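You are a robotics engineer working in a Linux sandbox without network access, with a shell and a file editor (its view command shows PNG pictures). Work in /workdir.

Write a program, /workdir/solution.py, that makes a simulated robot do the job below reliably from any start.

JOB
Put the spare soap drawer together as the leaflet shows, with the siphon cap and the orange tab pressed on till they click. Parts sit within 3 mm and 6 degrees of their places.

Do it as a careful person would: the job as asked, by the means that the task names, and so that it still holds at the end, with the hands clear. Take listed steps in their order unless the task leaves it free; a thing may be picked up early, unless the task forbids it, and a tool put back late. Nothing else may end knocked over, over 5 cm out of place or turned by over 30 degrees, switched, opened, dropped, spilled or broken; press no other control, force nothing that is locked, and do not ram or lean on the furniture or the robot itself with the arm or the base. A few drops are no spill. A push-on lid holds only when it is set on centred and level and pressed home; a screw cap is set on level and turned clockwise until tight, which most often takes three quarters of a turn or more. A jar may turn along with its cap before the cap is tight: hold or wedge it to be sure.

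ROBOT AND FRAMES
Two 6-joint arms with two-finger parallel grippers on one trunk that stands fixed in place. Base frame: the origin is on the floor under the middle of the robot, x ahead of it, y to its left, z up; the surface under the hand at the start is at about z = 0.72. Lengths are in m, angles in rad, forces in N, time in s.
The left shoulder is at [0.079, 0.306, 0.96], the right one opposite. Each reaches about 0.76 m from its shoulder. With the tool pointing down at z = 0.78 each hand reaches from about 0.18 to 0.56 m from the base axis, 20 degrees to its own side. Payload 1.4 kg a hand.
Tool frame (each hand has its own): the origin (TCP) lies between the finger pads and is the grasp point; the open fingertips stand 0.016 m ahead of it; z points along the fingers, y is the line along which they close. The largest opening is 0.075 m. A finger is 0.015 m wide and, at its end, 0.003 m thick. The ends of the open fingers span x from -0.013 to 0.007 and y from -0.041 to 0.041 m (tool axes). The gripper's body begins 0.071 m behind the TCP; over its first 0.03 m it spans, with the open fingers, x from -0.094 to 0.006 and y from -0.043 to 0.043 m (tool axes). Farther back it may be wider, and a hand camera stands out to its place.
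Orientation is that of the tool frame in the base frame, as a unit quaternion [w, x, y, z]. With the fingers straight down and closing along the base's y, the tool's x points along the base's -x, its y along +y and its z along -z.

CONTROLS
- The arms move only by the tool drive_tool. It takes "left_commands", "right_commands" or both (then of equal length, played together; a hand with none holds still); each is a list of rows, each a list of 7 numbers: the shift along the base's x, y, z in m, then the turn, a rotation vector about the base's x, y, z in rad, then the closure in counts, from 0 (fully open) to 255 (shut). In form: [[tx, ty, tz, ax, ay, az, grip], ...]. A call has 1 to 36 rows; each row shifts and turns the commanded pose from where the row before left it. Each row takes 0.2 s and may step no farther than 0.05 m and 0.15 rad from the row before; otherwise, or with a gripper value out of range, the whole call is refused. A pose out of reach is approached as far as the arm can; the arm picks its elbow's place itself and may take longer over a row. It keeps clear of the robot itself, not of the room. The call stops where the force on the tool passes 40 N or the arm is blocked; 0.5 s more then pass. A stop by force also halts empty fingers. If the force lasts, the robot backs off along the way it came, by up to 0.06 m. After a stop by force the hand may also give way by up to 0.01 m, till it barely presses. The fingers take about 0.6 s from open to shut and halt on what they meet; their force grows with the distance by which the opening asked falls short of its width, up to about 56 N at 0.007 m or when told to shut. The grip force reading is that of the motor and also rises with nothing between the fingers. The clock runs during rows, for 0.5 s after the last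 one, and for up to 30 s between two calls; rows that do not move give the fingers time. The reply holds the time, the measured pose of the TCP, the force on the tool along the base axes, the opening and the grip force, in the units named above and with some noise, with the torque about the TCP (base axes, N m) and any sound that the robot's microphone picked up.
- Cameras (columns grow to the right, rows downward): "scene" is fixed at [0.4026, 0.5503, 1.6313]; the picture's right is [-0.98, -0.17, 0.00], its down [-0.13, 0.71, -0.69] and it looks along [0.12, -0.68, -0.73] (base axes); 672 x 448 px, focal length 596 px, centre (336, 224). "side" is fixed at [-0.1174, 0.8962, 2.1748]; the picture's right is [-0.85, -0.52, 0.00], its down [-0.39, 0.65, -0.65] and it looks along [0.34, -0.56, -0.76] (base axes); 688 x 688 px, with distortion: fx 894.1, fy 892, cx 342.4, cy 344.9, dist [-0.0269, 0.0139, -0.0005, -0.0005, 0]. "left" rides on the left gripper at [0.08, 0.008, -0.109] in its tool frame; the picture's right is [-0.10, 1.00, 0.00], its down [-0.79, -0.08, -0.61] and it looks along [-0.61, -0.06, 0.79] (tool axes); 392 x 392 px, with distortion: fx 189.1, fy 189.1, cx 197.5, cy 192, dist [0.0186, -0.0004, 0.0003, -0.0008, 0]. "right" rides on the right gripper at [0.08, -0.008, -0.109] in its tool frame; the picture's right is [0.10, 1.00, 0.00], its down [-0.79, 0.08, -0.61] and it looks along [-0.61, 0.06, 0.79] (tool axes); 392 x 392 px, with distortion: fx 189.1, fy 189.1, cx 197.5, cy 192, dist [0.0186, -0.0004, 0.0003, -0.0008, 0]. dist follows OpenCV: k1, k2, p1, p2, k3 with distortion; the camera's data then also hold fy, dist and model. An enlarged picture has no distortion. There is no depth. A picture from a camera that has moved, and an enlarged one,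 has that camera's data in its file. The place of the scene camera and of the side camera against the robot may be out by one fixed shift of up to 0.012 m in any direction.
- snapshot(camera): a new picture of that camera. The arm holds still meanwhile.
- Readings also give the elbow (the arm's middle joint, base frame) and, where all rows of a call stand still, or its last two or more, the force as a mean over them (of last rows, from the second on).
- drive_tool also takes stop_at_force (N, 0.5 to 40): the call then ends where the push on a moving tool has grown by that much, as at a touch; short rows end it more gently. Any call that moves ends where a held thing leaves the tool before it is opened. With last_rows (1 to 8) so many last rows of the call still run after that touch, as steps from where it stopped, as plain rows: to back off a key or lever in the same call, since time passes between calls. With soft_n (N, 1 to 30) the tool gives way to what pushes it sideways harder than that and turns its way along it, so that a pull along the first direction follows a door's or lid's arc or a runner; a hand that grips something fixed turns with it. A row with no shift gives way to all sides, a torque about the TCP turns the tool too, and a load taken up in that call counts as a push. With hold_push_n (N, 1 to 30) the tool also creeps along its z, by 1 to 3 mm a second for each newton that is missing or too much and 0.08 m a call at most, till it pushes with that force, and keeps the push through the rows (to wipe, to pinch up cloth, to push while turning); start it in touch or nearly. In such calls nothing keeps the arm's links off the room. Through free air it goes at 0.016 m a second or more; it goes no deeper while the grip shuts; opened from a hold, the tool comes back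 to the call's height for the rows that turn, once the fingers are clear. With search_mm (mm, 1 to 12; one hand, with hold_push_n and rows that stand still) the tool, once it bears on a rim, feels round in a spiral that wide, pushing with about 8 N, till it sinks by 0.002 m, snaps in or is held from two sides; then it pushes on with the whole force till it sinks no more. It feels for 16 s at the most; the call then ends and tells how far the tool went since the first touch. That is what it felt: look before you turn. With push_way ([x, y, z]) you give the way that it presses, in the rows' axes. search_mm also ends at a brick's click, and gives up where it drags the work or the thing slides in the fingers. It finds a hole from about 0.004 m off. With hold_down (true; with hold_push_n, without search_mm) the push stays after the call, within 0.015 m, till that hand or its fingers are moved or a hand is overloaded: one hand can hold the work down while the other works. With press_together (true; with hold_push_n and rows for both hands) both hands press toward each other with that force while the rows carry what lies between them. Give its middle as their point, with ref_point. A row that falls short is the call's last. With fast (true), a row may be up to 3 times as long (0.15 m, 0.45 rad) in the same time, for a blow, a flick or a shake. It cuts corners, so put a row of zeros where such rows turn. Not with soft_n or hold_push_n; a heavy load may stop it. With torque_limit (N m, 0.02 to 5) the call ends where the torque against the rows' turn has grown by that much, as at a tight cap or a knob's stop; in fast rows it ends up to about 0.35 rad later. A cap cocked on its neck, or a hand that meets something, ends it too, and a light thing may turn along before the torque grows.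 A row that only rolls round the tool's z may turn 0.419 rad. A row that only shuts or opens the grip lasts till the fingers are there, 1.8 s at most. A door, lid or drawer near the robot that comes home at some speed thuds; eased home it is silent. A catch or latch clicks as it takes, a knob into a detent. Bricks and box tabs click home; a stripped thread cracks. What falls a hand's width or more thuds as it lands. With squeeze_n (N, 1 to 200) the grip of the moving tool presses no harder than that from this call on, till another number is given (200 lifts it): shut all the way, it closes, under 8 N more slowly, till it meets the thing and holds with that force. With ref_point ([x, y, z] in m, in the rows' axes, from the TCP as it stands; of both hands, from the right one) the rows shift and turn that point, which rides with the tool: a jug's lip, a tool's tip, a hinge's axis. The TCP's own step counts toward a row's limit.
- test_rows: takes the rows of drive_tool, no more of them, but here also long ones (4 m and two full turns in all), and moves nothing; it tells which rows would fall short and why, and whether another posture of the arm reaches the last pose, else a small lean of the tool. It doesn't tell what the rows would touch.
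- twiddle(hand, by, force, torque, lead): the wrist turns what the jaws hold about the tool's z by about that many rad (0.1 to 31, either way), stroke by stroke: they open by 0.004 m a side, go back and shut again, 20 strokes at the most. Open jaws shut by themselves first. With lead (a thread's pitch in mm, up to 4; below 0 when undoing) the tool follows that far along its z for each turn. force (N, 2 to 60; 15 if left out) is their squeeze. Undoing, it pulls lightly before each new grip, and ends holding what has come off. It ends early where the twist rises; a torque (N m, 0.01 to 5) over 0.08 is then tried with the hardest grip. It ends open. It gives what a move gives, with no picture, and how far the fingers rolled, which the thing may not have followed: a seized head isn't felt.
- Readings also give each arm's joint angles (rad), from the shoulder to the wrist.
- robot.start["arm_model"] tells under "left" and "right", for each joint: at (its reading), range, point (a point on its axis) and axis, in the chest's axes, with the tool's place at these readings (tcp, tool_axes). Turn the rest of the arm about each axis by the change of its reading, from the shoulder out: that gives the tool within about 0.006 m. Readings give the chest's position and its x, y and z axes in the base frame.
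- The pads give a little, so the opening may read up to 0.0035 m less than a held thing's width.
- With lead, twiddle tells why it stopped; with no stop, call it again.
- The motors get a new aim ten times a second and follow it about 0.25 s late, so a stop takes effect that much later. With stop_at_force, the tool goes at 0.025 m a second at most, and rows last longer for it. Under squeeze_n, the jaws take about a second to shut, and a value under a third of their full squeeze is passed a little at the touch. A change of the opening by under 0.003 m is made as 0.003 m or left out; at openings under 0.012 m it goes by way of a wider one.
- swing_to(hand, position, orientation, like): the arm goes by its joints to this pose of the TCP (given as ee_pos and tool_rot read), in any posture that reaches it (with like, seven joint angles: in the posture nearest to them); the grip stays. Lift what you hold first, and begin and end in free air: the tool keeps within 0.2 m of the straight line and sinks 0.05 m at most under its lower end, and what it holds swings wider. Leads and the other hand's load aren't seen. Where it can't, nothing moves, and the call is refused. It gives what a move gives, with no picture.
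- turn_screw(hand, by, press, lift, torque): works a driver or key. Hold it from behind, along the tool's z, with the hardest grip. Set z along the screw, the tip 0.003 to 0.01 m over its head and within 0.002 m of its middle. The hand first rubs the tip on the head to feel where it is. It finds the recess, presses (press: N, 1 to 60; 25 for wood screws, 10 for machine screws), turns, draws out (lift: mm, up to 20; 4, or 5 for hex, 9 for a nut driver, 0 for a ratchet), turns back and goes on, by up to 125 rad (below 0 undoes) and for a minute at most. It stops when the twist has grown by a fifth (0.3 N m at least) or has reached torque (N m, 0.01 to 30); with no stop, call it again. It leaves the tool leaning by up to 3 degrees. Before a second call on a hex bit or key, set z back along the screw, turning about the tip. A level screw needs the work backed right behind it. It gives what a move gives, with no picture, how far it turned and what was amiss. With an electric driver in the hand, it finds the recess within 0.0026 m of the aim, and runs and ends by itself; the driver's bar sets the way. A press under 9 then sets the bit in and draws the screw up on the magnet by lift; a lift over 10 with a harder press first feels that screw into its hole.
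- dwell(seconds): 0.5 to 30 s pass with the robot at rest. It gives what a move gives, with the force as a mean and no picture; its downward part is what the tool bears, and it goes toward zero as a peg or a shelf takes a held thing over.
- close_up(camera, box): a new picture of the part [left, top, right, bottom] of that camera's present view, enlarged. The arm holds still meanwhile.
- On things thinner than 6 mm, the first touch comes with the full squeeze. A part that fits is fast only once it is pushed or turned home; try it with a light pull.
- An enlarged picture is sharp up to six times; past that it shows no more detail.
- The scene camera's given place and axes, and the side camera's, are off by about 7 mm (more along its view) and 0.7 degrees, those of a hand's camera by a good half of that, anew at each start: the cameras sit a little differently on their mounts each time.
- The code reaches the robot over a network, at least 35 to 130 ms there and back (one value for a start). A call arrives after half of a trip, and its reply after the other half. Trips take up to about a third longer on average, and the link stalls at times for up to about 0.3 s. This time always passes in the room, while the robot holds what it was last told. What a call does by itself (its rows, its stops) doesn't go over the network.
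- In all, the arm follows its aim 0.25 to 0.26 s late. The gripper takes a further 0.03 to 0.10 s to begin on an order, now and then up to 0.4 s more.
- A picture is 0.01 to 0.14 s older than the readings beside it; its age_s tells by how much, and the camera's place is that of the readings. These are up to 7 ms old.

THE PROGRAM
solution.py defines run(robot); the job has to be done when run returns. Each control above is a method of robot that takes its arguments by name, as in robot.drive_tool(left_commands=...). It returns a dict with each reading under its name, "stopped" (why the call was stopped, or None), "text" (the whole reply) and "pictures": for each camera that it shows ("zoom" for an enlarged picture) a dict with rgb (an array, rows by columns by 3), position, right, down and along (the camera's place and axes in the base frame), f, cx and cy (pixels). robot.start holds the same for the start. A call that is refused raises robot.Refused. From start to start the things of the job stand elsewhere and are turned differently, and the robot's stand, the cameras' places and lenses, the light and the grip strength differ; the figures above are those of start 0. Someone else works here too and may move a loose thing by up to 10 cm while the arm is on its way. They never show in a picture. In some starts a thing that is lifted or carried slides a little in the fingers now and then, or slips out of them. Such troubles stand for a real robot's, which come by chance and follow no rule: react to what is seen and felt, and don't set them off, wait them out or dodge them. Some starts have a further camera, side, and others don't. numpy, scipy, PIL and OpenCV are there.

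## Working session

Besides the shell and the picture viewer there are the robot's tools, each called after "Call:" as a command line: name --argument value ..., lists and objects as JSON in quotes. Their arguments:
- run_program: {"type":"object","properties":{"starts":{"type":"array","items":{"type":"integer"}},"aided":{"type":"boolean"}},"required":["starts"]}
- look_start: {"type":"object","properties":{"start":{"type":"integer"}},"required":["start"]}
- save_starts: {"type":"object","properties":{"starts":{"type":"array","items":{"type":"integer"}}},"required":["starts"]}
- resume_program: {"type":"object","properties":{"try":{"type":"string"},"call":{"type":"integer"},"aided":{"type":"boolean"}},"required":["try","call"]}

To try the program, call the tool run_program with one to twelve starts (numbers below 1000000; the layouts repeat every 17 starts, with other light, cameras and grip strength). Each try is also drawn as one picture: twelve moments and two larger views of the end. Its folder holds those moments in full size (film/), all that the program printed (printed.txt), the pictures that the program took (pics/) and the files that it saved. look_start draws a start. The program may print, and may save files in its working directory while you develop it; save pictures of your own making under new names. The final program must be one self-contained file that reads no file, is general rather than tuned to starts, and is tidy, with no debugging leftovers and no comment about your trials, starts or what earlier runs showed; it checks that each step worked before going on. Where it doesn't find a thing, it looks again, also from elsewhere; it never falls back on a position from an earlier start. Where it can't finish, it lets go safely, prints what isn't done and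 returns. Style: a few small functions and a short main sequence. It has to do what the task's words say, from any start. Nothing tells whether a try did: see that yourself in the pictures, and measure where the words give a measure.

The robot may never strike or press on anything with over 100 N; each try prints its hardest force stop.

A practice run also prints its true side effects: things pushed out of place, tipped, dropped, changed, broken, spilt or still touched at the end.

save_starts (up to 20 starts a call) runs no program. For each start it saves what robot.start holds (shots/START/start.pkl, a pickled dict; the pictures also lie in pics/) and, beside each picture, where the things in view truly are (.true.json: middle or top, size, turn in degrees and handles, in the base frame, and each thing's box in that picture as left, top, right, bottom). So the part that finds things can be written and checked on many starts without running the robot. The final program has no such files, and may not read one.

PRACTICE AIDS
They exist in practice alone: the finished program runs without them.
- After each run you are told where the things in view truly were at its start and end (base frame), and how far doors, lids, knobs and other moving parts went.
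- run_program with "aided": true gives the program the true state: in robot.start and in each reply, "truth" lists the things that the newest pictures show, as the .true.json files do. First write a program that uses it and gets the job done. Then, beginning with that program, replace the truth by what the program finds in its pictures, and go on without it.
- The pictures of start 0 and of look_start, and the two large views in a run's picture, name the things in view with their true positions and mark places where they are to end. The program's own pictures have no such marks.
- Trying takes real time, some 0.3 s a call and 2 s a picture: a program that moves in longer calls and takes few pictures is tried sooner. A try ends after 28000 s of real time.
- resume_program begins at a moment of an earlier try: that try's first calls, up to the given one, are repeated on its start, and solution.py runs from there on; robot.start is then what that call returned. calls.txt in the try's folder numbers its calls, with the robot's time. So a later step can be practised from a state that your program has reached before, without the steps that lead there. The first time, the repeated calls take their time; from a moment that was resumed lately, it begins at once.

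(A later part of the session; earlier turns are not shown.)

```bash
cd /workdir; ls runs/022_start1; tail -20 runs/022_start1/log.txt; cat runs/022_start1/calls.txt | cut -c1-300; cat dev/debug.py
```

```text
calls.txt
film
film.png
follow.pkl
log.txt
pics
printed.txt
solution.py
states.pkl
Traceback (most recent call last):
  File "solution.py", line 1828, in run
    try: _run(_Robot(robot))
         ~~~~^^^^^^^^^^^^^^^
  File "solution.py", line 1748, in run
    find_body(cell)
    ~~~~~~~~~^^^^^^
  File "solution.py", line 1011, in find_body
    view = View(cell.shoot(camera), cell.cameras[camera])
                ~~~~~~~~~~^^^^^^^^
  File "solution.py", line 952, in shoot
    arm.read(reply)
    ~~~~~~~~^^^^^^^
  File "solution.py", line 718, in read
    angles = np.delete(reply[self.name + "_joint angles"], 2) - [0, 0, 0, 0, np.pi / 2, 0]
                       ~~~~~^^^^^^^^^^^^^^^^^^^^^^^^^^^^^
KeyError: 'left_joint angles'

real 9 s, cpu 0, 3 calls
1 3.4 s drive_tool
2 6.5 s drive_tool
3 6.6 s snapshot
import pickle as _pk, time as _tm, sys as _sys, traceback as _tb
np.set_printoptions(precision=2,suppress=True,linewidth=190)
_N=[0];_G={};_T={}
def _gam(i): return (255*(i/255.)**.7).astype(np.uint8)
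def _draw(v,sh,T,text,im=None):
    im=_gam(v.picture['rgb']).copy() if im is None else im;v=View(v.picture,v.pose,v.screens)
    for u in v.project(moved(T,seen_edges(v,sh,T)[0]))-.5: cv2.circle(im,(int(u[0]*16),int(u[1]*16)),10,(255,0,0),-1,cv2.LINE_AA,4)
    cv2.putText(im,text,(4,14),0,.45,(255,255,0),1);return im
def _name(sh): return next((p.name for p in PARTS if p.shape is sh),'body' if sh is BODY.shape else 'fingers')
def _g(a,b): return np.round(gap(a,b)*np.repeat([1,1/DEG],3),1)
def _log(*a): print('[%d]'%_G.get('calls',0),*a)
def _wrapfit(fname):
    f=globals()[fname]
    def w(shape,pose,views,*a,**k):
        top=not _G.get('in');_G['in']=True
        try: r=f(shape,pose,views,*a,**k)
        finally:
            if top: _G['in']=False
        if top:
            _N[0]+=1;p0=pose[0] if fname=='search' else pose;who=_sys._getframe(1).f_code.co_name;who=_sys._getframe(2).f_code.co_name if who[0]=='<' else who
            _log('#%d'%_N[0],who,fname,_name(shape),'%.2f'%r.score,r.count,_g(p0,r.pose))
            ims=[_draw(v,shape,r.pose,'%d %s %s %.2f'%(_N[0],who,_name(shape),r.score)) for v in views]
            if ims:
                h=max(i.shape[0] for i in ims);cv2.imwrite('f%03d.jpg'%_N[0],np.hstack([np.pad(i,((0,h-i.shape[0]),(0,0),(0,0))) for i in ims])[...,::-1],[1,90])
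        return r
    globals()[fname]=w
_wrapfit('fit');_wrapfit('search');_wrapfit('refine')
def _trace(owner,name,show=None):
    f=getattr(owner,name) if owner else globals()[name]
    def w(*a,**k):
        try: r=f(*a,**k)
        except Trouble as e: _log(name,'TROUBLE',e);raise
        _log(name,show(r,*a) if show else '');return r
    setattr(owner,name,w) if owner else globals().__setitem__(name,w)
class _Robot:
    def __init__(s,r): 
        s.r=r;s.start=r.start;s.Refused=r.Refused
        for t in r.start.get('truth') or []: _G.setdefault('truth',{})[t['name'].split()[-1]]=t
    def __getattr__(s,n):
        def call(**k):
            if _tm.time()-_G['t0']>_G.get('cap',5000): raise RuntimeError('time cap')
            _G['calls']=_G.get('calls',0)+1;t=_tm.time();r=getattr(s.r,n)(**k);_T.setdefault(n[:5]+k.get('camera','')[:2],[]).append(_tm.time()-t)
            for t in r.get('truth') or []: _G.setdefault('truth',{})[t['name'].split()[-1]]=t
            if n=='drive_tool':
                odd=[l for l in r['text'].split('\n') if not l.startswith(('clock','left_','right_','chest','left joints','right joints','stops so far'))]
                if odd: _log('TEXT',str(odd).replace('hand out of reach, approached as far as the arm can','OOR'))
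            return r
        return call
def _vs(cell,part,pose):
    t=_G.get('truth',{}).get(part.name.split()[-1]);b=_G.get('truth',{}).get('body')
    mid=moved(pose,part.shape.middle);yaw=np.arctan2(*(pose[1::-1,2] if part is CAP else pose[1::-1,0]))/DEG
    if not t or not b: return mid,round(yaw,1)
    B=shift(*1000*np.array(b['centre'][:2]),729)@turn(Z,b['yaw']*DEG)
    return mid,'err',mid-moved(inv(B),1000*np.array(t['centre'])),round((yaw-t['yaw']+b['yaw']+90)%360-90,1)
_learn=Arm.learn
def _l(s,tool):
    before=s.tool();_learn(s,tool);_log('learn',s.name,_g(before,tool))
Arm.learn=_l
_run=run
def run(robot):
    t=_G['t0']=_tm.time()
    import builtins;P=builtins.print;f=open('log.txt','w')
    def p(*a):
        P(*a,file=f);f.flush()
        if not str(a[0]).startswith('[') and not _G.get('quiet'): P(*a)
    globals()['print']=p
    try: _run(_Robot(robot))
    except Exception: print('time cap' if 'time cap' in _tb.format_exc() else _tb.format_exc()[-900:])
    finally:
        print('real %.0f s, cpu %.0f, %d calls'%(_tm.time()-t,_tm.process_time(),_G.get('calls',0)));_pk.dump(_F,open('follow.pkl','wb'));_pk.dump(_S,open('states.pkl','wb'))
def _top(name,show=None):
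    f=globals()[name]
    def w(*a,**k):
        _log('>>',name,*[x.name for x in a if isinstance(x,(Part,Arm))])
        r=f(*a,**k)
        if show: _log('<<',name,*show(r,*a))
        return r
    globals()[name]=w
def _tilt(T): return round(float(np.arccos(np.clip(-T[2,2],-1,1))/DEG))
_top('plan_step',lambda r,c,p:(r.arm.name,'tilt',_tilt(c.poses[p]@r.grasp),'w',r.width,'cost %.1f'%r.cost,None if r.spot is None else r.spot[:3,3],'q',r.arm.solve(c.poses[p]@r.grasp)))
_top('find',lambda r,c,p:(p.name,*_vs(c,p,c.poses[p])))
for _n in('take','drag','set_down','seat','press','check_heading','let_go'): _top(_n)
_top('check_seat',lambda r,c,a,p:(p.name,'MISFIT',np.round(misfit(c,p)*np.repeat([1,1/DEG],3),1)))
def _save(items,who,score):
    _N[0]+=1;ims=[]
    for v,things in items:
        im=None
        for sh,T in things: im=_draw(v,sh,T,'%d %s %.2f'%(_N[0],who,score),im)
        ims.append(im)
    h=max(i.shape[0] for i in ims);cv2.imwrite('f%03d.jpg'%_N[0],np.hstack([np.pad(i,((0,h-i.shape[0]),(0,0),(0,0))) for i in ims])[...,::-1],[1,90]);return _N[0]
_ad=adjust
def adjust(sightings,centre,tw,*a):
    r=_ad(sightings,centre,tw,*a)
    if not _G.get('in'): _G.setdefault('adj',[]).append((r,sightings,centre))
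    return r
def _best(who):
    A=_G.pop('adj');r,S,C=max(A,key=lambda a:evidence(a[0]));V={}
    for s in S: V.setdefault(id(s.view),(s.view,[]))[1].append((s.shape,twisted(C,s.signs@r.pose)@s.pose))
    return 'f%d'%_save(V.values(),who,r.score),'/'.join('%.2f'%a[0].score for a in A[:3]),'%.2f'%r.score,np.round(r.pose*np.repeat([1,1/DEG],3),1).ravel()
_ml=measure_load
def measure_load(cell,arm):
    _G['adj']=[]
    try: return _ml(cell,arm)
    finally: _log('HELD',*_best('held'),'open %.1f'%arm.opening)
_lo=locate
def locate(cell,arm,shape,held,cu):
    _G['adj']=[];_dump('loc',cell,arm=arm.name,held=held)
    try: r=_lo(cell,arm,shape,held,cu)
    finally: _log('LOC',*_best('loc'))
    p=arm.part
    if p:
        tw=gap(shift(z=p.rise)@cell.goal(p)@p.symmetries,arm.tool()@r)*np.repeat([1,1/DEG],3);_log('LOAD',p.name,'vs entry',np.round(tw[norm(tw[:,3:],axis=1).argmin()],1))
    return r
def _state(cell):
    nm=lambda p:p and p.name
    return dict(cameras=dict(cell.cameras),origin=cell.origin,poses={p.name:T for p,T in cell.poses.items()},done={p.name:T for p,T in cell.done.items()},known=[p.name for p in cell.known_heading],
        arms=[dict({k:v for k,v in vars(a).items() if k!='robot'},part=nm(a.part),sightings=list(a.sightings)) for a in cell.arms])
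_S=[]
def _dump(kind,cell,**k): _S.append(dict(k,kind=kind,call=_G.get('calls',0),state=_state(cell)))
_adv=advance
def advance(cell,part):
    _dump('adv',cell,part=part.name);_log('ADV',part.name,'t=%d'%(_tm.time()-_G['t0']));return _adv(cell,part)
_ins=install
def install(cell,part):
    if part.name in _G.get('only',part.name) and part not in cell.done: _ins(cell,part)
_ci=Cell.__init__
def _c(s,r): _G['cell']=s;_ci(s,r)
Cell.__init__=_c
def _arm(name,show):
    f=getattr(Arm,name)
    def w(s,*a,**k):
        n=_G.get('calls',0);T=s.tool();r=f(s,*a,**k);_log(' ',name,'calls',_G.get('calls',0)-n,*show(s,T,*a,**k));return r
    setattr(Arm,name,w)
_arm('glide',lambda s,T,pose,*a,**k:('by',_g(T,pose)[:3],'miss',_g(pose,s.tool())))
_arm('line_up',lambda s,T,t,sl,h,tol:('miss %.2f'%s.drop_miss(t,sl),'h %.1f'%(s.tool()[2,3]-s.tool(t)[2,3]),'q',s.joints))
_arm('sink_to',lambda s,T,h,tol:('by %.1f short %.1f'%(h-T[2,3],s.tool()[2,3]-h),))
_arm('bear',lambda s,T,f,*a,**k:(f,'moved',_g(T,s.tool())))
_arm('grip',lambda s,T,o,*a:(o,'->%.1f'%s.opening))

_F=[];_fo=Arm.follow
def _f(s,*st,free=True):
    path=np.vstack([s.joints,*st]);rec=dict(arm=s.name,path=path,free=free,band=s.friction(path[-1])[1],sag=s.friction(path[-1])[0],aim=s.aim,part=s.part and s.part.name,who=_sys._getframe(1).f_code.co_name,call=_G.get('calls',0))
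    _fo(s,*st,free=free);_F.append(dict(rec,q=s.joints))
Arm.follow=_f
_pl=Arm.play
def _p(s,*a,**k):
    part=s.part
    try: _pl(s,*a,**k)
    except Trouble:
        if part and not s.part: _log('SLIP',part.name,(s.tool()@s.held)[:3,3])
        raise
Arm.play=_p
```

```bash
cd /workdir; cat src/7_find.py src/8_plan.py
```

```text
# ---------------------------------------------------------------- finding the parts

RESTING, AS_SEEN = (10, 10, 2, 0.03, 0.03, 0.2), (10, 10, 5, 0.04, 0.04, 0.2)
SEARCH_ORDER = [BODY, GRID, GATE, CAP, CUP, TAB, PANEL, SIEVE]
TILES = [shift(x, y) for x in range(-390, 480, 130) for y in (-200, -70, 60)]
LOOKOUTS = [(x, y, 20) for y in (-130, 30) for x in (-280, 280, -140, 140)] + [(0, -170, 20)]
BOARD_EDGES = shift([0, -420, 0, 420], [110, 0, -230, 0]) @ turn(Z, np.arange(4) * np.pi / 2)
GOOD_SCORE = 0.64


def has_colour(view, part, pose, radius):
    inner = (part.shape.points[::20] + part.shape.middle) / 2
    middle = moved(pose, part.shape.middle)
    reach = int(radius * view.zoom_at(middle)) + 1
    return (view.shows(middle, -reach)[0]
            and windows(view, part.colour, 0, view.project(moved(pose, inner)), reach).max() > 0.45)


def rough_poses(cell, part, views, rests):
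    """A few likely poses of a part anywhere on the board, best first."""
    headings = turn(Z, np.arange(0, 2 * np.pi, min(0.26, 12 / part.shape.size)))
    if part not in (BODY, PANEL) and not part.tipped(rests[-1]):
        headings = headings[:len(headings) // 2 + 1]
    trials = [slide(view, part.shape, tile @ lie, 70, "level", part.colour) for view in views for tile in TILES
              for rest in rests if has_colour(view, part, tile @ rest, 70) for lie in headings @ rest]
    taken = Terrain([(shape.solids, pose) for shape, pose in cell.things() if shape is not FIXTURES])
    poses = []
    for _, pose in ranked(trials):
        free = np.mean(taken.under(moved(pose, part.shape.points), 0) > 0) < 0.15
        if free and all(norm(gap(pose, other)[:2]) > 15 or pose[2, :3] @ other[2, :3] < 0.9 for other in poses):
            poses.append(pose)
        if len(poses) == 3 + len(rests):
            break
    return poses


def overhanging(part, pose):
    """How the part would lie if it had tipped over an edge of the board, or off it."""
    for rim in BOARD_EDGES:
        beyond = moved(inv(rim) @ pose, part.shape.corners)[:, 1]
        if beyond.min() > 0:
            yield shift(z=-9) @ pose
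        elif beyond.max() > 15:
            yield rim @ turn(X, -np.arcsin(9 / beyond.max())) @ inv(rim) @ pose


def close_views(cell, part, pose, cameras, margin=18):
    """Close-ups of a pose from those of the cameras that see it, the best view first."""
    shares = {camera: cell.sees(camera, part.shape, pose) for camera in cameras}
    return [cell.look(camera, surround(part.shape, pose, margin))
            for camera in sorted(shares, key=shares.get, reverse=True) if shares[camera] > 0.25]


def examine(part, pose, views, radius=10, spread=RESTING):
    """The part's best fit near a pose, either way round."""
    if not views:
        return Fit(pose, 0.0, 0)
    angles = np.arange(-2, 3) * 6 / part.shape.size
    flips = (0, np.pi)[:1 + (part.turns != 2 or part.tipped(pose))]
    return max((search(part.shape, [spun(part.shape, pose, flip + angle) for angle in angles], views, radius, spread)
                for flip in flips), key=evidence)


def spot(cell, part, cameras):
    """Searches whole pictures of these cameras and checks each likely place in close-ups."""
    best, whole = Fit(None, 0.0, 0), [cell.look(camera) for camera in cameras]
    for rests in (part.rests[:1], part.rests[1:]):
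        for pose in rough_poses(cell, part, whole, rests):
            views = close_views(cell, part, pose, {*cameras, *cell.cameras})
            best = max(best, *(examine(part, lie, views) for lie in [pose, *overhanging(part, pose)]), key=evidence)
            if best.score > 0.7 and best.count > 40:
                return best.pose
    return best.pose if best.score > GOOD_SCORE and best.count > 40 else None


def peer_at(cell, point, distances, liking=lambda sights: 2 * sights[:, 2]):
    """Brings the better hand's camera to look at a point, and gives that arm."""
    options = []
    for arm in cell.arms:
        tools, sights, costs = viewpoints(cell, arm, point, distances)
        options += [(cost, arm, tool) for cost, tool in zip(costs + liking(sights), tools)]
    if not options:
        raise Trouble("no hand gets a view there")
    _, arm, tool = min(options, key=lambda option: option[0])
    cell.travel(arm, tool)
    return arm


def find(cell, part):
    """Looks for a part with the fixed cameras and, failing that, from the hands."""
    cell.poses.pop(part, None)
    cell.known_heading.discard(part)
    for arm in cell.arms:
        cell.park(arm)
    pose = spot(cell, part, list(cell.cameras))
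    for point in LOOKOUTS:
        if pose is None:
            pose = spot(cell, part, [peer_at(cell, point, (230, 400)).name])
    if pose is None:
        raise Trouble(f"the {part.name} is not to be found")
    cell.poses[part] = pose


def check_heading(cell, part):
    """Looks at a part from close by, at the cap end on, until it is plain which way round it is."""
    belief = 0
    for _ in range(6):
        pose = cell.poses[part]
        arm = peer_at(cell, moved(pose, part.shape.middle), (170, 330), lambda sights: -4 * abs(sights @ pose[:3, 2]))
        view = cell.look(arm.name, surround(part.shape, pose, 20))
        seen = examine(part, pose, [view], 15, AS_SEEN)
        if seen.score < GOOD_SCORE:
            find(cell, part)
            belief = 0
            continue
        alike = headed_like(part, seen.pose, pose)
        belief += crispness(view, part.shape, alike) - crispness(view, part.shape, spun(part.shape, alike, np.pi))
        if abs(belief) > 1.2:
            cell.poses[part] = spun(part.shape, pose, np.pi * (belief < 0))
            cell.known_heading.add(part)
            return
    raise Trouble(f"it is not plain which way round the {part.name} is")


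def headed_like(part, pose, model):
    """The pose, turned half round if it is then more like the model."""
    return spun(part.shape, pose, np.pi * (norm(gap(pose, model)[3:]) > np.pi / 2))


def audit(cell):
    """Finds each loose part that is not known or no longer where it was; tells whether there was any."""
    views = [cell.look(camera) for camera in cell.cameras]
    loose = [part for part in SEARCH_ORDER if part not in [*cell.done, *(arm.part for arm in cell.arms)]]
    lost = [part for part in loose if part not in cell.poses or has_left(cell, part, views)]
    for part in lost:
        cell.poses.pop(part, None)
    for part in lost:
        find(cell, part)
    return bool(lost)


def has_left(cell, part, views):
    """Whether the part has left its spot; if it has barely shifted, its pose is brought up to date."""
    pose = cell.poses[part]
    views = [view for view in views if share_seen(view, part.shape, pose) > min(0.7, 70 / part.shape.size)]
    if not views or fit(part.shape, pose, views, 1.5, (1, 1, 1, 0.01, 0.01, 0.03)).score > GOOD_SCORE:
        return False
    seen = examine(part, pose, close_views(cell, part, pose, cell.cameras))
    cell.poses[part] = headed_like(part, seen.pose, pose)
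    return seen.score < GOOD_SCORE or norm(gap(pose, cell.poses[part]) * [1, 1, 1, 30, 30, 30]) > 6
# ---------------------------------------------------------------- planning

JAW_ROOM, RELEASE_ROOM = 16.0, 7.0
REGRASP_COST, FAR = 3.0, 700
Step = namedtuple("Step", "part arm grasp width skew spot cost")


@lru_cache(None)
def clear_grasps(part, rescue):
    """The grasps in which the hand keeps off the part itself; those far from its middle cost more."""
    found = []
    for grip in [*part.grips, *part.rescue_grips * rescue]:
        grasps = grasps_on(*grip)
        for points in np.array_split(hand_hull(round(grasps.widths[0] + JAW_ROOM - 4), 0), 8):
            spots, clear = moved(grasps.poses, points), True
            for solid in part.shape.solids:
                clear &= ~((spots > solid.corners.min(0) - 1.5) & (spots < solid.corners.max(0) + 1.5)).all(2).any(1)
            grasps = some(grasps, clear)
        middle = moved(inv(grasps.poses @ PADS), part.shape.middle)
        depth = moved(inv(grasps.poses), part.shape.corners)[..., 2].min(1)
        costs = grasps.costs + part.weight * norm(middle, axis=1) / 40
        found.append(some(grasps._replace(costs=costs), (depth > -50) | (part in (BODY, PANEL))))
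    return Grasps(*map(np.concatenate, zip(*found)))


def reach_costs(arm, terrain, tools, openings, lift, slack=0.0):
    """How awkward it is to put the tool at these poses and to lift it from there; inf where it cannot."""
    costs = arm.strain(tools, 0.06 - 0.015 * slack) + 0.8 * (1 + tools[..., 2, 2])
    costs[tools[..., 2, 2] > 0.1] = np.inf
    openings = np.broadcast_to(np.minimum(openings, 75), costs.shape)
    for opening in np.unique(openings):
        chosen = np.isfinite(costs) & (openings == opening)
        tightness = terrain.tightness(tools[chosen], hand_hull(round(opening), arm.side), slack)
        costs[chosen] += np.where(arm.room(shift(z=lift) @ tools[chosen]) > 0.02, tightness, np.inf)
    return costs


def seat_costs(arm, terrain, part, goal, grasps, slack=0.0):
    """The cost of ending each grasp with the part at its place, with the best heading and fall for it."""
    falls = np.linspace(0, part.fall + slack, 1 + int((part.fall + slack) / 3))
    tools = (goal @ part.symmetries)[:, None] @ grasps.poses
    costs, fall = np.full(tools.shape[:2], np.inf), np.zeros(tools.shape[:2])
    able = tools[..., 2, 2] < 0.1
    costs[able] = arm.strain(shift(z=part.rise + part.apron + 10) @ tools[able], 0.06 - 0.015 * slack) / 2
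    able = np.isfinite(costs)
    openings = np.broadcast_to(grasps.widths + RELEASE_ROOM, able.shape)[able]
    ends = reach_costs(arm, terrain, shift(z=falls)[:, None] @ tools[able], openings, 0, slack) + falls[:, None] / 15
    costs[able] += ends.min(0)
    fall[able] = falls[ends.argmin(0)]
    best = costs.argmin(0)
    return costs.min(0), part.symmetries[best], fall[best, np.arange(len(best))]


def swivelled(tools, angle):
    """Tool poses turned about the upright through the finger pads."""
    pads = shift(*np.moveaxis((tools @ PADS)[..., :3, 3], -1, 0))
    return pads @ turn(Z, angle) @ inv(pads) @ tools


def varied(grasps, costs):
    """The cheapest grasp of each kind of approach."""
    order = np.argsort(costs)[:np.isfinite(costs).sum()]
    kinds = np.round(grasps.poses[order, :3, 1:3] * 7).reshape(-1, 6)
    return order[np.unique(kinds, axis=0, return_index=True)[1]]


def spot_costs(cell, part, spots):
    """How badly each pose suits for setting the part down: inf unless it is on the board with room around it."""
    terrain, points = cell.terrain(part), moved(spots, part.shape.points[::9])
    foot = moved(spots, part.shape.corners)[..., 2].min(1)
    free = (terrain.under(points, 1).min(1) == 0) & (terrain.under(points, 16).max(1) == 0) & (abs(foot) < 0.1)
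    brink = (abs(points[..., :2] - [0, -60]) - [320, 70]).max((1, 2)).clip(0) / 100
    crowded = (terrain.under(points, 70).max(1) > 20) | (abs(points[..., 0]).min(1) < 100)
    return np.where(free, brink + 0.5 * crowded, np.inf)


def free_spots(cell, part, rests, count):
    """Poses in which the part can be set down, many of them at the board's front edge."""
    found = []
    for rest in rests:
        x, y, yaw = cell.rng.uniform([-400, -280, -np.pi], [400, 90, np.pi], (8 * count, 3)).T
        outline = moved(turn(Z, yaw) @ rest, part.shape.corners)
        spots = shift(x, np.maximum(y, -226 + 30 * (part is CAP) - outline[..., 1].min(1))) @ turn(Z, yaw) @ rest
        found.append(spots[spot_costs(cell, part, spots) < np.inf][:count])
    return np.concatenate(found)


def pick_costs(cell, part, grasps, skew=0.0, without=None):
    """For each arm and grasp, how awkward it is to take the part; more so where the hand's camera misses it."""
    pose, terrain = cell.poses[part], cell.terrain(part, without)
    tools, middle, costs = swivelled(pose @ grasps.poses, skew), moved(pose, part.shape.middle), []
    for arm in cell.arms:
        sight = np.linspace((tools @ arm.mount)[:, :3, 3], middle, 24)[:-2]
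        blind = (sight[..., 2] < terrain.under(sight, 1)).any(0)
        costs.append(grasps.costs + reach_costs(arm, terrain, tools, grasps.widths + JAW_ROOM, 35) + 3 * blind)
    return np.array(costs)


def sure_seat_costs(cell, arm, part, grasps):
    """Seat costs that also count how it would go if the part swung a little in the jaws."""
    terrain, goal = cell.terrain(part), cell.goal(part)
    costs = seat_costs(arm, terrain, part, goal, grasps)[0]
    able = some(grasps, costs < np.inf)
    for swing in (-5 * DEG, 5 * DEG):
        swung = able._replace(poses=able.poses @ twisted(PADS, [0, 0, 0, 0, swing, 0]))
        costs[costs < np.inf] += 1.5 * (seat_costs(arm, terrain, part, goal, swung, 3)[0] > 7)
    return costs


def plan_move(cell, part, pose):
    """The step that takes a part in the easiest way that also suits this pose for it, if there is one."""
    grasps = clear_grasps(part, part.tipped(cell.poses[part]))
    costs = pick_costs(cell, part, grasps) + [arm.strain(pose @ grasps.poses) for arm in cell.arms]
    side, k = np.unravel_index(costs.argmin(), costs.shape)
    if costs.min() < np.inf:
        return Step(part, cell.arms[side], grasps.poses[k], grasps.widths[k], 0, pose, costs.min())


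def plan_pull(cell, part):
    """Frees the drawer body's way and draws it nearer if the part's place is too far; and back before the panel."""
    body = cell.poses[BODY]
    if part is PANEL and norm(body[:2, 3]) > 18:
        return plan_move(cell, BODY, np.eye(4))
    if body[1, 3] < -50 or min(norm((cell.goal(part) - arm.base)[:2, 3]) for arm in cell.arms) < FAR:
        return None
    way = shift(y=np.arange(-20, -73 - body[1, 3], -5)) @ body
    for other, pose in cell.poses.items():
        if other is not BODY:
            way = way[Terrain([(other.shape.solids, pose)]).clearance(way, BODY.shape.points, 7) > 0]
            if len(way) == 0:
                return plan_move(cell, other, shift(z=30) @ pose)
    return plan_move(cell, BODY, way[-1])


def plan_clearing(cell, part):
    """The step that takes a neighbour away if the part is much harder to get at for it."""
    grasps = clear_grasps(part, part.tipped(cell.poses[part]))
    cost = min(pick_costs(cell, part, grasps).min(), 99)
    for other, pose in cell.poses.items():
        if cost > 4 and other not in (part, BODY) and pick_costs(cell, part, grasps, 0, other).min() < cost - 2.5:
            return plan_move(cell, other, shift(z=30) @ pose)


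def plan_step(cell, part):
    """The next pick and place. A part that is out of reach squarely is taken askew and swivels in the jaws."""
    grasps = clear_grasps(part, part.tipped(cell.poses[part]))
    seats = np.array([sure_seat_costs(cell, arm, part, grasps) for arm in cell.arms])
    for skew in DEG * np.array([0, 12, -12, 24, -24]):
        picks = pick_costs(cell, part, grasps, skew)
        costs, spots = picks + seats, np.full(seats.shape, None)
        if costs.min() > picks.min() + seats.min() + REGRASP_COST:
            add_detours(cell, part, grasps, picks, seats, costs, spots)
        side, k = np.unravel_index(costs.argmin(), costs.shape)
        if costs.min() < np.inf:
            return Step(part, cell.arms[side], grasps.poses[k], grasps.widths[k], skew, spots[side, k], costs.min())
    raise Trouble(f"no hand gets the {part.name} to its place")


def add_detours(cell, part, grasps, picks, seats, costs, first_spots):
    """Enters in `costs` and `first_spots` where it pays to set the part down, once or more, and take it anew."""
    tipped, terrain = part.tipped(cell.poses[part]), cell.terrain(part)
    rests = part.rests[1:] if part is GATE else part.rests[:None if tipped else 1]
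    spots = free_spots(cell, part, rests, 200 if tipped else 600)
    chosen = []
    for rest in rests:
        tips = moved(rest @ grasps.poses, [(x, 0, FINGER[-1, 0]) for x in FINGER[-1, 1:3]])[..., 2].min(1)
        lying_costs = grasps.costs + np.where(tips > 1.7, 3 / tips.clip(1.2, 8) ** 1.5, np.inf)
        chosen += [varied(grasps, row + lying_costs) for row in [*picks, *seats, *[0] * tipped]]
    chosen = np.unique(np.concatenate(chosen))
    poses, openings = grasps.poses[chosen], grasps.widths[chosen] + JAW_ROOM
    holds = np.array([np.vstack([reach_costs(arm, terrain, batch[:, None] @ poses, openings, 35, slack=-0.5)
                                 for batch in np.array_split(spots, 30)]) for arm in cell.arms])
    onward, stops = seats[:, chosen], REGRASP_COST + spot_costs(cell, part, spots)
    for _ in range(4):
        from_spot = (holds + grasps.costs[chosen] + onward[:, None]).min((0, 2))
        via = holds + (from_spot + stops)[:, None]
        onward = np.minimum(onward, via.min(1))
    for side, k in zip(*np.nonzero(onward < seats[:, chosen])):
        costs[side, chosen[k]] = picks[side, chosen[k]] + onward[side, k]
        first_spots[side, chosen[k]] = spots[via[side, :, k].argmin()]


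def plan_press(cell, part):
    """The arm and the tool pose with which shut fingers best bear on the middle of the part's top."""
    top = moved(cell.poses[part], [0, 0, part.shape.corners[:, 2].max()])
    heading, tilt, roll = cell.rng.uniform([-np.pi, 0, -np.pi], [np.pi, 80 * DEG, np.pi], (40000, 3)).T
    tools = shift(*top) @ turn(Z, heading) @ turn(X, tilt) @ turn(Z, roll) @ TOOL_DOWN @ shift(z=-FINGER[-1, 0])
    corners = moved(tools, [(x, y, FINGER[-1, 0]) for x in FINGER[-1, 1:3] for y in (-3, 3)])
    sunk = top[2] - corners[..., 2]
    weights = np.exp(2 * (sunk - sunk.max(1, keepdims=True)))[..., None]
    touch = (corners * weights).sum(1) / weights.sum(1)
    tools = shift(top[0] - touch[:, 0], top[1] - touch[:, 1], sunk.max(1)) @ tools
    terrain = cell.terrain(part)
    costs = np.array([reach_costs(arm, terrain, shift(z=-3) @ tools, 0, 25) for arm in cell.arms]) + tilt ** 2
    side, k = np.unravel_index(costs.argmin(), costs.shape)
    if costs.min() == np.inf:
        raise Trouble(f"no hand gets at the top of the {part.name}")
    return cell.arms[side], tools[k], inv(tools[k]) @ shift(*top)
```

```bash
cd /workdir; cat src/9_work.py src/4_parts.py
```

```text
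# ---------------------------------------------------------------- measuring

GRIP_FORCE = 30
SLIDING, SEATED = (3, 0.5, 3, 0.02, 0.15, 0.02), (2, 2, 5, 0.05, 0.05, 0.05)
STANDING = (4, 4, 4, 0.008, 0.008, 0.05)
STEADY, KINEMATICS = (1, 1, 1, 0.01, 0.01, 0.01), (0.7, 0.7, 0.7, 0.002, 0.002, 0.002)


def anchored(cell, view, spread):
    """The view with its camera where the drawer body in its picture says it is."""
    pose = cell.poses[BODY]
    seen = fit(BODY.shape, pose, [view], 1.5, spread)
    if seen.score < 0.75:
        guesses = along_sight(view, BODY.shape, pose, (-6, 0, 6), (-2, 0, 2))
        seen = max(seen, search(BODY.shape, guesses, [view], 12, spread, way="round", tries=3), key=evidence)
    return View(view.picture, pose @ inv(seen.pose) @ view.pose, view.screens) if evidence(seen) > 30 else view


def fixed_views(cell, shape, pose):
    """Close-ups of the drawer body and a shape at it from the fixed cameras, tied to the body anew."""
    views, focus = [], np.vstack([surround(shape, pose, 20), surround(BODY.shape, cell.poses[BODY], 0)])
    for camera in cell.cameras:
        if cell.sees(camera, shape, pose) > 0.15:
            views.append(anchored(cell, cell.look(camera, focus), STEADY))
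            cell.cameras[camera] = views[-1].pose
    return views


def measure_load(cell, arm):
    """Finds how the part sits in the fingers, also after it slid or swung in them; gives the view of it."""
    shape = arm.part.shape
    view = cell.look(arm.name, surround(shape, arm.tool() @ arm.held, 20))
    tool, pads, pose = arm.tool(), arm.tool() @ PADS, arm.tool() @ arm.held
    if share_seen(View(view.picture, view.pose, cell.things()), shape, pose) < 0.5:
        return view
    sightings = [Sighting(view, shape, pose, [1])]
    seen = adjust(sightings, pads, np.zeros((1, 6)), SLIDING, 1.5)
    if seen.score < 0.8:
        coarse = view.scaled(0.9 / view.zoom_at(pads[:3, 3]))
        trials = [slide(coarse, shape, twisted(pads, [0, 0, 0, 0, swing * DEG, 0]) @ pose, 15, "round")
                  for swing in range(-42, 43, 3)]
        starts = [gap(np.eye(4), inv(pads) @ trial @ inv(pose) @ pads) for _, trial in ranked(trials)[:6]]
        seen = max(seen, *(adjust(sightings, pads, start[None], SLIDING, 2.5) for start in starts), key=evidence)
    if seen.score < 0.45:
        raise Trouble(f"the {arm.part.name} is not to be seen in the hand")
    arm.held = inv(tool) @ twisted(pads, seen.pose[0]) @ pose
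    return view


def locate(cell, arm, shape, held, close_up):
    """Finds from all cameras at once where the hand is over the drawer body, and how the shape sits in it."""
    tool, pads, pose = arm.tool(), arm.tool() @ PADS, arm.tool() @ held
    whole, fixed = cell.look(arm.name), fixed_views(cell, shape, pose)
    body = cell.poses[BODY]
    scenery = [(BODY.shape, body)] + [(part.shape, body @ lie) for part, lie in cell.done.items() if part is CUP]
    sightings = ([Sighting(view, *thing, [-1, 0]) for view in (whole, close_up) for thing in scenery]
                 + [Sighting(close_up, shape, pose, [0, 1])] + [Sighting(view, shape, pose, [1, 1]) for view in fixed])
    motions = [np.eye(4), anchored(cell, whole, AS_SEEN).pose @ inv(whole.pose)]
    if fixed:
        motions.append(search(shape, [pose], fixed, 10, STEADY, "across").pose @ inv(pose))
    starts = [np.array([gap(np.eye(4), inv(pads) @ motion @ pads), np.zeros(6)]) for motion in motions]
    seen = max((adjust(sightings, pads, start, (KINEMATICS, STEADY), 1.2) for start in starts), key=evidence)
    if seen.score < 0.5:
        raise Trouble(f"the {arm.name} hand is not to be made out over the drawer body")
    arm.learn(twisted(pads, seen.pose[0]) @ tool)
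    return inv(tool) @ twisted(pads, seen.pose[1]) @ pose


def misfit(cell, part):
    """The twist from the part's place to where it is, about its middle."""
    middle = shift(*part.shape.middle)
    twists = gap(cell.goal(part) @ part.symmetries @ middle, cell.poses[part] @ middle)
    return twists[norm(twists[:, 3:], axis=1).argmin()]


# ---------------------------------------------------------------- handling

def sight(cell, arm, part, pose, radius):
    """The part's pose as the hand sees it, if it sees enough of it."""
    if cell.sees(arm.name, part.shape, pose) < 0.3:
        return pose
    view = cell.look(arm.name, surround(part.shape, pose, radius + 5))
    seen = search(part.shape, [spun(part.shape, pose, a * DEG) for a in (-4, 0, 4)], [view], radius,
                  STANDING, "across")
    miss = gap(pose, seen.pose)
    if seen.score < 0.5 or norm(miss[:3]) > radius + 6 or norm(miss[3:]) > 15 * DEG:
        del cell.poses[part]
        raise Trouble(f"the {part.name} is not where it was")
    return seen.pose


def approach(cell, arm, tool):
    """Brings the hand to above a pose and makes sure that everything is still where it was."""
    cell.travel(arm, tool)
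    if audit(cell):
        raise Trouble("something was moved meanwhile")


def take(cell, step):
    """Takes hold of a part as planned."""
    arm, part = step.arm, step.part
    approach(cell, arm, swivelled(cell.poses[part] @ step.grasp, step.skew))
    arm.grip(step.width + JAW_ROOM)
    pose = sight(cell, arm, part, cell.poses[part], 12)
    arm.glide(shift(z=30) @ swivelled(pose @ step.grasp, step.skew))
    pose = sight(cell, arm, part, pose, 10)
    for attempt in range(5):
        tool = swivelled(pose @ step.grasp, step.skew)
        arm.glide(shift(z=7) @ tool, 5)
        arm.glide(tool, 2, free=False)
        arm.sink_to(tool[2, 3], 1.5)
        pose = sight(cell, arm, part, pose, 4)
        miss = gap(PADS, inv(arm.tool()) @ pose @ step.grasp @ PADS)
        if (abs(miss[:3]) < np.array([2, 3, 1.5]) * (1 + attempt / 3)).all():
            break
    del cell.poses[part]
    arm.grip(0, GRIP_FORCE)
    if abs(arm.opening + 1 - step.width) > 3:
        arm.grip(step.width + JAW_ROOM)
        raise Trouble(f"the fingers did not close on the {part.name} as planned")
    arm.part, arm.width = part, step.width
    arm.held = nudged(PADS, miss * [1, 0, 1, 0, 1, 0]) @ inv(step.grasp @ PADS)


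def let_go(cell, arm):
    """Opens the fingers as far as there is room and draws them straight up."""
    terrain, tool, part = cell.terrain(), arm.tool(), arm.part
    openings = [round(min(75, arm.width + room)) for room in (18, 14, 10, RELEASE_ROOM)]
    rooms = [terrain.clearance(tool[None], hand_hull(opening, arm.side), 2)[0] for opening in openings]
    cell.poses[part], arm.part = tool @ arm.held, None
    arm.grip(openings[np.argmax(np.minimum(rooms, 0))])
    arm.glide(shift(z=35) @ arm.tool(), 4)


def set_down(cell, arm, wish):
    """Stands the held part on the board, at the wished pose or as much like it as the grip allows."""
    part, grasp = arm.part, inv(arm.held)
    spots = np.concatenate([wish[None], free_spots(cell, part, part.rests, 400)])
    costs = reach_costs(arm, cell.terrain(), spots @ grasp, arm.width + RELEASE_ROOM, 25, slack=3)
    costs += 4 * spot_costs(cell, part, spots) + 30 * (1 - spots[:, 2, :3] @ wish[2, :3])
    if costs.min() == np.inf:
        raise Trouble(f"there is no room to set the {part.name} down")
    spot = spots[0 if costs[0] < np.inf else costs.argmin()]
    approach(cell, arm, spot @ grasp)
    with suppress(Trouble):
        measure_load(cell, arm)
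    tool = spot @ inv(arm.held)
    arm.glide(shift(z=10) @ tool, 5)
    arm.glide(tool, 2, free=False)
    arm.sink_to(tool[2, 3] - 4, 1.0)
    let_go(cell, arm)
    cell.poses[part] = spot
    cell.poses[part] = sight(cell, arm, part, spot, 10)


def outset(cell, arm):
    """From where the held part enters to where it is lined up: higher and nearer if it hangs beside the body."""
    return shift(*unit((arm.base - cell.goal(arm.part))[:2, 3]) * arm.part.apron / 8, arm.part.apron)


def enter(cell, arm, entry):
    """Lines the held part up over its place and starts it in, until pictures show that it has entered."""
    part = arm.part
    for attempt in range(20):
        close_up = measure_load(cell, arm)
        arm.held = locate(cell, arm, part.shape, arm.held, close_up)
        tool, height = entry @ inv(arm.held), gap(entry, arm.tool() @ arm.held)[2]
        if height < -min(5.5, 0.55 * part.rise):
            return
        target, above = arm.solve(outset(cell, arm) @ tool), height - part.apron
        slopes, tolerance = arm.slopes(target, arm.held) * part.levers[:, None], 0.7 + 0.05 * attempt
        if not -1 < above < 9 or arm.drop_miss(target, slopes) > 1.4 * tolerance:
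            if not -1 < above < 15:
                arm.glide(shift(z=12) @ arm.tool(target), 4, free=above > 0)
            arm.line_up(target, slopes, 4.5, tolerance)
            continue
        if part.apron:
            arm.glide(shift(z=4) @ tool, 3, free=False, chosen=PLANAR)
        bottom = tool[2, 3] - min(9, part.rise + 1)
        arm.sink_to(bottom, 2)
        if arm.tool()[2, 3] > bottom + 3:
            arm.bear(3, arm.held, wiggle=1)
    raise Trouble(f"the {part.name} does not go in")


def seat(cell, arm, goal, fall):
    """Carries the held part to its place, lowers it as far as the fingers have room, and lets go."""
    part = arm.part
    entry = goal @ shift(z=part.rise)
    cell.travel(arm, outset(cell, arm) @ entry @ inv(arm.held))
    enter(cell, arm, entry)
    tool = goal @ shift(z=fall) @ inv(arm.held)
    for _ in range(3):
        if arm.tool()[2, 3] > tool[2, 3] + 2 + 2 * part.clicks:
            arm.glide(tool, 3, free=False)
        if arm.tool()[2, 3] > tool[2, 3] + 4 + 2 * part.clicks:
            arm.bear(3, arm.held, wiggle=1)
    let_go(cell, arm)
    check_seat(cell, arm, part)


def check_seat(cell, arm, part):
    """Finds where a part has come to rest, between where it was left and its place."""
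    left_at, down = cell.poses[part], misfit(cell, part)[:3]
    starts = [shift(*-share * down) @ left_at for share in np.linspace(0, 1, 2 + int(abs(down[2]) / 3))]
    whole = anchored(cell, cell.look(arm.name), AS_SEEN)
    close_up = cell.look(arm.name, np.vstack([surround(part.shape, start, 15) for start in starts]))
    views = [View(close_up.picture, whole.pose, close_up.screens), *fixed_views(cell, part.shape, starts[-1])]
    seen = max((fit(part.shape, start, views, 2, SEATED) for start in starts), key=evidence)
    if seen.score < 0.5:
        del cell.poses[part]
        raise Trouble(f"the {part.name} is not to be seen at its place")
    cell.poses[part] = seen.pose


def deliver(cell, arm, spot):
    """Takes the held part to its place or, if a spot is given or the grip does not suit, to the board."""
    arm.glide(shift(z=25) @ arm.tool(), 4, free=False)
    measure_load(cell, arm)
    part, grasp = arm.part, Grasps(inv(arm.held)[None], np.array([arm.width]), 0)
    (cost,), (heading,), (fall,) = seat_costs(arm, cell.terrain(), part, cell.goal(part), grasp, slack=3)
    if spot is None and cost < np.inf:
        seat(cell, arm, cell.goal(part) @ heading, fall)
    else:
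        set_down(cell, arm, arm.tool() @ arm.held if spot is None else spot)


def drag(cell, arm, end):
    """Lifts the front of the drawer body over the low stops that it stands between, and slides it to a pose."""
    tipped = twisted(shift(y=95), [0, 0, 0, -4 * DEG, 0, 0]) @ inv(arm.held)
    try:
        tool = arm.tool() @ arm.held @ tipped
        arm.glide(tool, 2, free=False)
        arm.sink_to(tool[2, 3], 1.5)
        arm.glide(shift(y=3, z=4) @ end @ tipped, 3, free=False)
        arm.glide(shift(y=3) @ end @ inv(arm.held), 2, free=False)
    finally:
        let_go(cell, arm)
    find(cell, BODY)


def carry_out(cell, step):
    take(cell, step)
    (drag if step.part is BODY else deliver)(cell, step.arm, step.spot)


def press(cell, part):
    """Bears on the part's top with shut fingers, harder and harder until it clicks or is down."""
    arm, tool, tip = plan_press(cell, part)
    cell.travel(arm, tool)
    arm.grip(0, GRIP_FORCE)
    arm.glide(shift(z=14) @ tool, 5)
    shape = fingers(round(arm.opening))
    tool = tool @ inv(locate(cell, arm, shape, np.eye(4), cell.look(arm.name, surround(shape, tool, 20))))
    target = arm.solve(tool)
    arm.line_up(target, arm.slopes(target, tip) * np.c_[[1, 1, 1, 3, 3, 3]], 4, 1.0)
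    arm.sink_to(tool[2, 3] - 4, 1.0)
    heard = arm.clicks
    for force in (6, 12, 18, 23, 27, 30) if part.clicks else (4,):
        if arm.clicks == heard:
            arm.bear(force, tip, wiggle=not part.clicks)
    arm.glide(shift(z=35) @ tool, 4)
    check_seat(cell, arm, part)


# ---------------------------------------------------------------- the job

def is_home(cell, part):
    miss = misfit(cell, part)
    return norm(miss[:3]) < 2.3 and norm(miss[3:5]) < 4.5 * DEG


def has_entered(cell, part):
    miss = misfit(cell, part)
    return norm(miss[:2]) < 4 and miss[2] < part.rise - 1.5 and norm(miss[3:]) < 14 * DEG


def empty_hands(cell):
    for arm in cell.arms:
        if arm.part:
            set_down(cell, arm, arm.tool() @ arm.held)


def advance(cell, part):
    """Takes the next step with a part, whatever state it is in."""
    empty_hands(cell)
    audit(cell)
    if has_entered(cell, part):
        return press(cell, part)
    if part.turns != 2 and part not in cell.known_heading:
        check_heading(cell, part)
    carry_out(cell, plan_pull(cell, part) or plan_clearing(cell, part) or plan_step(cell, part))


def install(cell, part):
    heard, troubles = cell.clicks(), []
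    for _ in range(16):
        try:
            advance(cell, part)
            if is_home(cell, part) and cell.clicks() >= heard + part.clicks:
                cell.done[part] = inv(cell.poses[BODY]) @ cell.poses.pop(part)
                return
        except Trouble as trouble:
            troubles.append(str(trouble))
            if troubles.count(str(trouble)) > (1 if "found" in str(trouble) else 3):
                raise
            print(f"Trying again: {trouble}.")
    raise Trouble(f"the {part.name} could not be put in its place")


def run(robot):
    cell = Cell(robot)
    try:
        for arm in cell.arms:
            arm.go(PARKED)
        find_body(cell)
        for arm in cell.arms:
            calibrate(cell, arm)
        for part in PARTS:
            install(cell, part)
    except Trouble as trouble:
        print(f"Stopped: {trouble}. Not done:", ", ".join(p.name for p in PARTS if p not in cell.done))
        with suppress(Trouble):
            empty_hands(cell)
    for arm in cell.arms:
        with suppress(Trouble):
            cell.park(arm)
# ---------------------------------------------------------------- the parts

TOOL_DOWN = frame((0, 0, 0), -Y, -X, -Z)
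PADS = shift(z=9.0)
PAD = np.array([(x, 0, z) for x in (-4.5, -1.5, 1.5, 4.5) for z in np.arange(-7.5, 14, 3)])
Grasps = namedtuple("Grasps", "poses widths costs")


def grasps_on(axis, *bounds):
    """Tool poses that close along an axis on the box x0, x1, y0, y1, z0, z1; small pad areas cost more."""
    low, high = np.reshape(bounds, (3, 2)).T
    spots = [[(a + b) / 2] if closing else np.linspace(a, b, min(7, int((b - a) / 2) + 1))
             for a, b, closing in zip(low, high, axis)]
    x, y, z, tilt, flip = (g.ravel() for g in np.meshgrid(*spots, np.arange(0, 360, 3) * DEG, (0, np.pi)))
    level = frame((0, 0, 0), np.roll(axis, 2), axis, np.roll(axis, 1))
    poses = shift(x, y, z) @ level @ turn(Y, tilt) @ turn(Z, flip) @ inv(PADS)
    pad = moved(poses, PAD)
    area = ((pad > low) & (pad < high)).all(2).sum(1)
    return Grasps(poses[area >= 4], np.full((area >= 4).sum(), (high - low) @ axis), 12 / area[area >= 4])


def some(grasps, chosen):
    return Grasps(*(field[chosen] for field in grasps))


def lying(shape, axis, degrees):
    """The shape tipped about a level axis, lying at the origin."""
    tipped = turn(axis, degrees * DEG)
    return shift(*-moved(tipped, shape.middle)[:2], -moved(tipped, shape.corners)[:, 2].min()) @ tipped


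@dataclass(eq=False)
class Part:
    name: str
    shape: Shape
    colour: str
    place: np.ndarray               # its pose on the base, which is the drawer body unless given
    rise: float                     # it starts to enter this far above its place
    fall: float                     # and may slide this much of the way by itself
    grips: list                     # arguments for grasps_on
    rests: list                     # arguments for lying, the usual way first
    rescue_grips: tuple = ()        # further grips for when it has tipped over
    turns: int = 2                  # how many headings are alike
    weight: float = 0.5
    apron: float = 0.0              # how far it hangs down beside the body before it enters
    base: "Part" = None
    clicks: bool = False

    def __post_init__(self):
        self.symmetries = turn(Z, np.arange(self.turns) * 2 * np.pi / self.turns)
        self.rests = np.array([lying(self.shape, *rest) for rest in self.rests])
        self.levers = np.r_[1, 1, 1, 20, 20, 0.4 * np.ptp(self.shape.corners[:, :2], axis=0).max()]

    def tipped(self, pose):
        return bool(pose[2, :3] @ self.rests[0][2, :3] < 0.9)


FIXTURES = Shape([block(24, 70, 0, 19, x=-220, y=-170), block(120, 8, 0, 9, x=-290, y=-68),
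                  block(120, 8, 0, 9, x=-290, y=-92), rod(3, 0, 12, 180, -170)])
BODY = Part("drawer body", Shape(body_solids()), "plain", np.eye(4), rise=0, fall=0, turns=1,
            grips=[(X, x, x + 3, -68, -35, 34, 49) for x in (-80, -21.75, 77)], rests=[(X, 0)], weight=1.0)
GATE = Part("gate", Shape(gate_solids()), "blue", shift(-49.5, 20, 3.8), rise=46, fall=27,
            grips=[(X, -13, 13, -5, 5, 48, 60), (Y, -12, 12, -6, 6, 48, 60)], rests=[(X, 0), (X, 84)])
SIEVE = Part("sieve", Shape(sieve_solids()), "plain", shift(56, 66.5, 3.8), rise=46, fall=39,
             grips=[(X, -12, 12, -5, 5, 51, 62), (Y, -11, 11, -6, 6, 51, 62), (X, -20.4, 20.4, -24, 24, 30, 43)],
             rests=[(X, 0), (X, 90), (Y, 90), (X, 135)],
             rescue_grips=[(X, -20.4, 20.4, -22, 22, 5, 42), (Y, -18, 18, -24.9, 24.9, 5, 42)])
CUP = Part("cup", Shape(cup_solids()), "teal", shift(6.5, -29.5, 3.8), rise=46, fall=27, turns=1,
           grips=[(X, -24.4, 24.4, -42, 42, 42, 56)],
           rests=[(X, 0), (Y, 90), (Y, -90), (X, 90), (X, -90), (X, 180)],
           rescue_grips=[(X, -24.4, 24.4, -42, 42, 4, 54), (Z, -24, 24, -45, 45, 0, 56)])
CAP = Part("cap", Shape(cap_solids()), "blue", shift(0, 16, 8.7), rise=27, fall=18, turns=24,
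           grips=[(X, -8, 8, -3, 3, 21, 39), (Z, -5, 5, -4, 5, 0, 41)], rests=[(X, 90), (X, 0)],
           base=CUP, clicks=True)
GRID = Part("grid", Shape(grid_solids()), "blue", shift(0, 0, 50.6), rise=5.4, fall=0,
            grips=[(X, -6, 6, -15, 15, 9, 21), (Y, -5, 5, -16, 16, 9, 21)], rests=[(X, 0), (Y, 180), (Y, 146)],
            base=CUP)
TAB = Part("tab", Shape(tab_solids()), "orange", shift(6.5, 62, 50), rise=8, fall=3,
           grips=[(X, -14, 14, -18, 18, 1, 13), (Y, -13, 13, -19, 19, 1, 13)],
           rests=[(X, 0), (X, 180), (X, 90), (Y, 90)], clicks=True)
PANEL = Part("panel", Shape(panel_solids()), "plain", shift(0, -95.6, 1.5), rise=21.5, fall=6, turns=1,
             grips=[(Y, -60, 60, -14, 0, 54, 66)], rests=[(X, 0), (X, 90), (X, -67)],
             rescue_grips=[(Z, -45, 45, 2, 19.6, 48.5, 53.7)], weight=1.5, apron=27)
PARTS = [GATE, SIEVE, CUP, CAP, GRID, TAB, PANEL]
```

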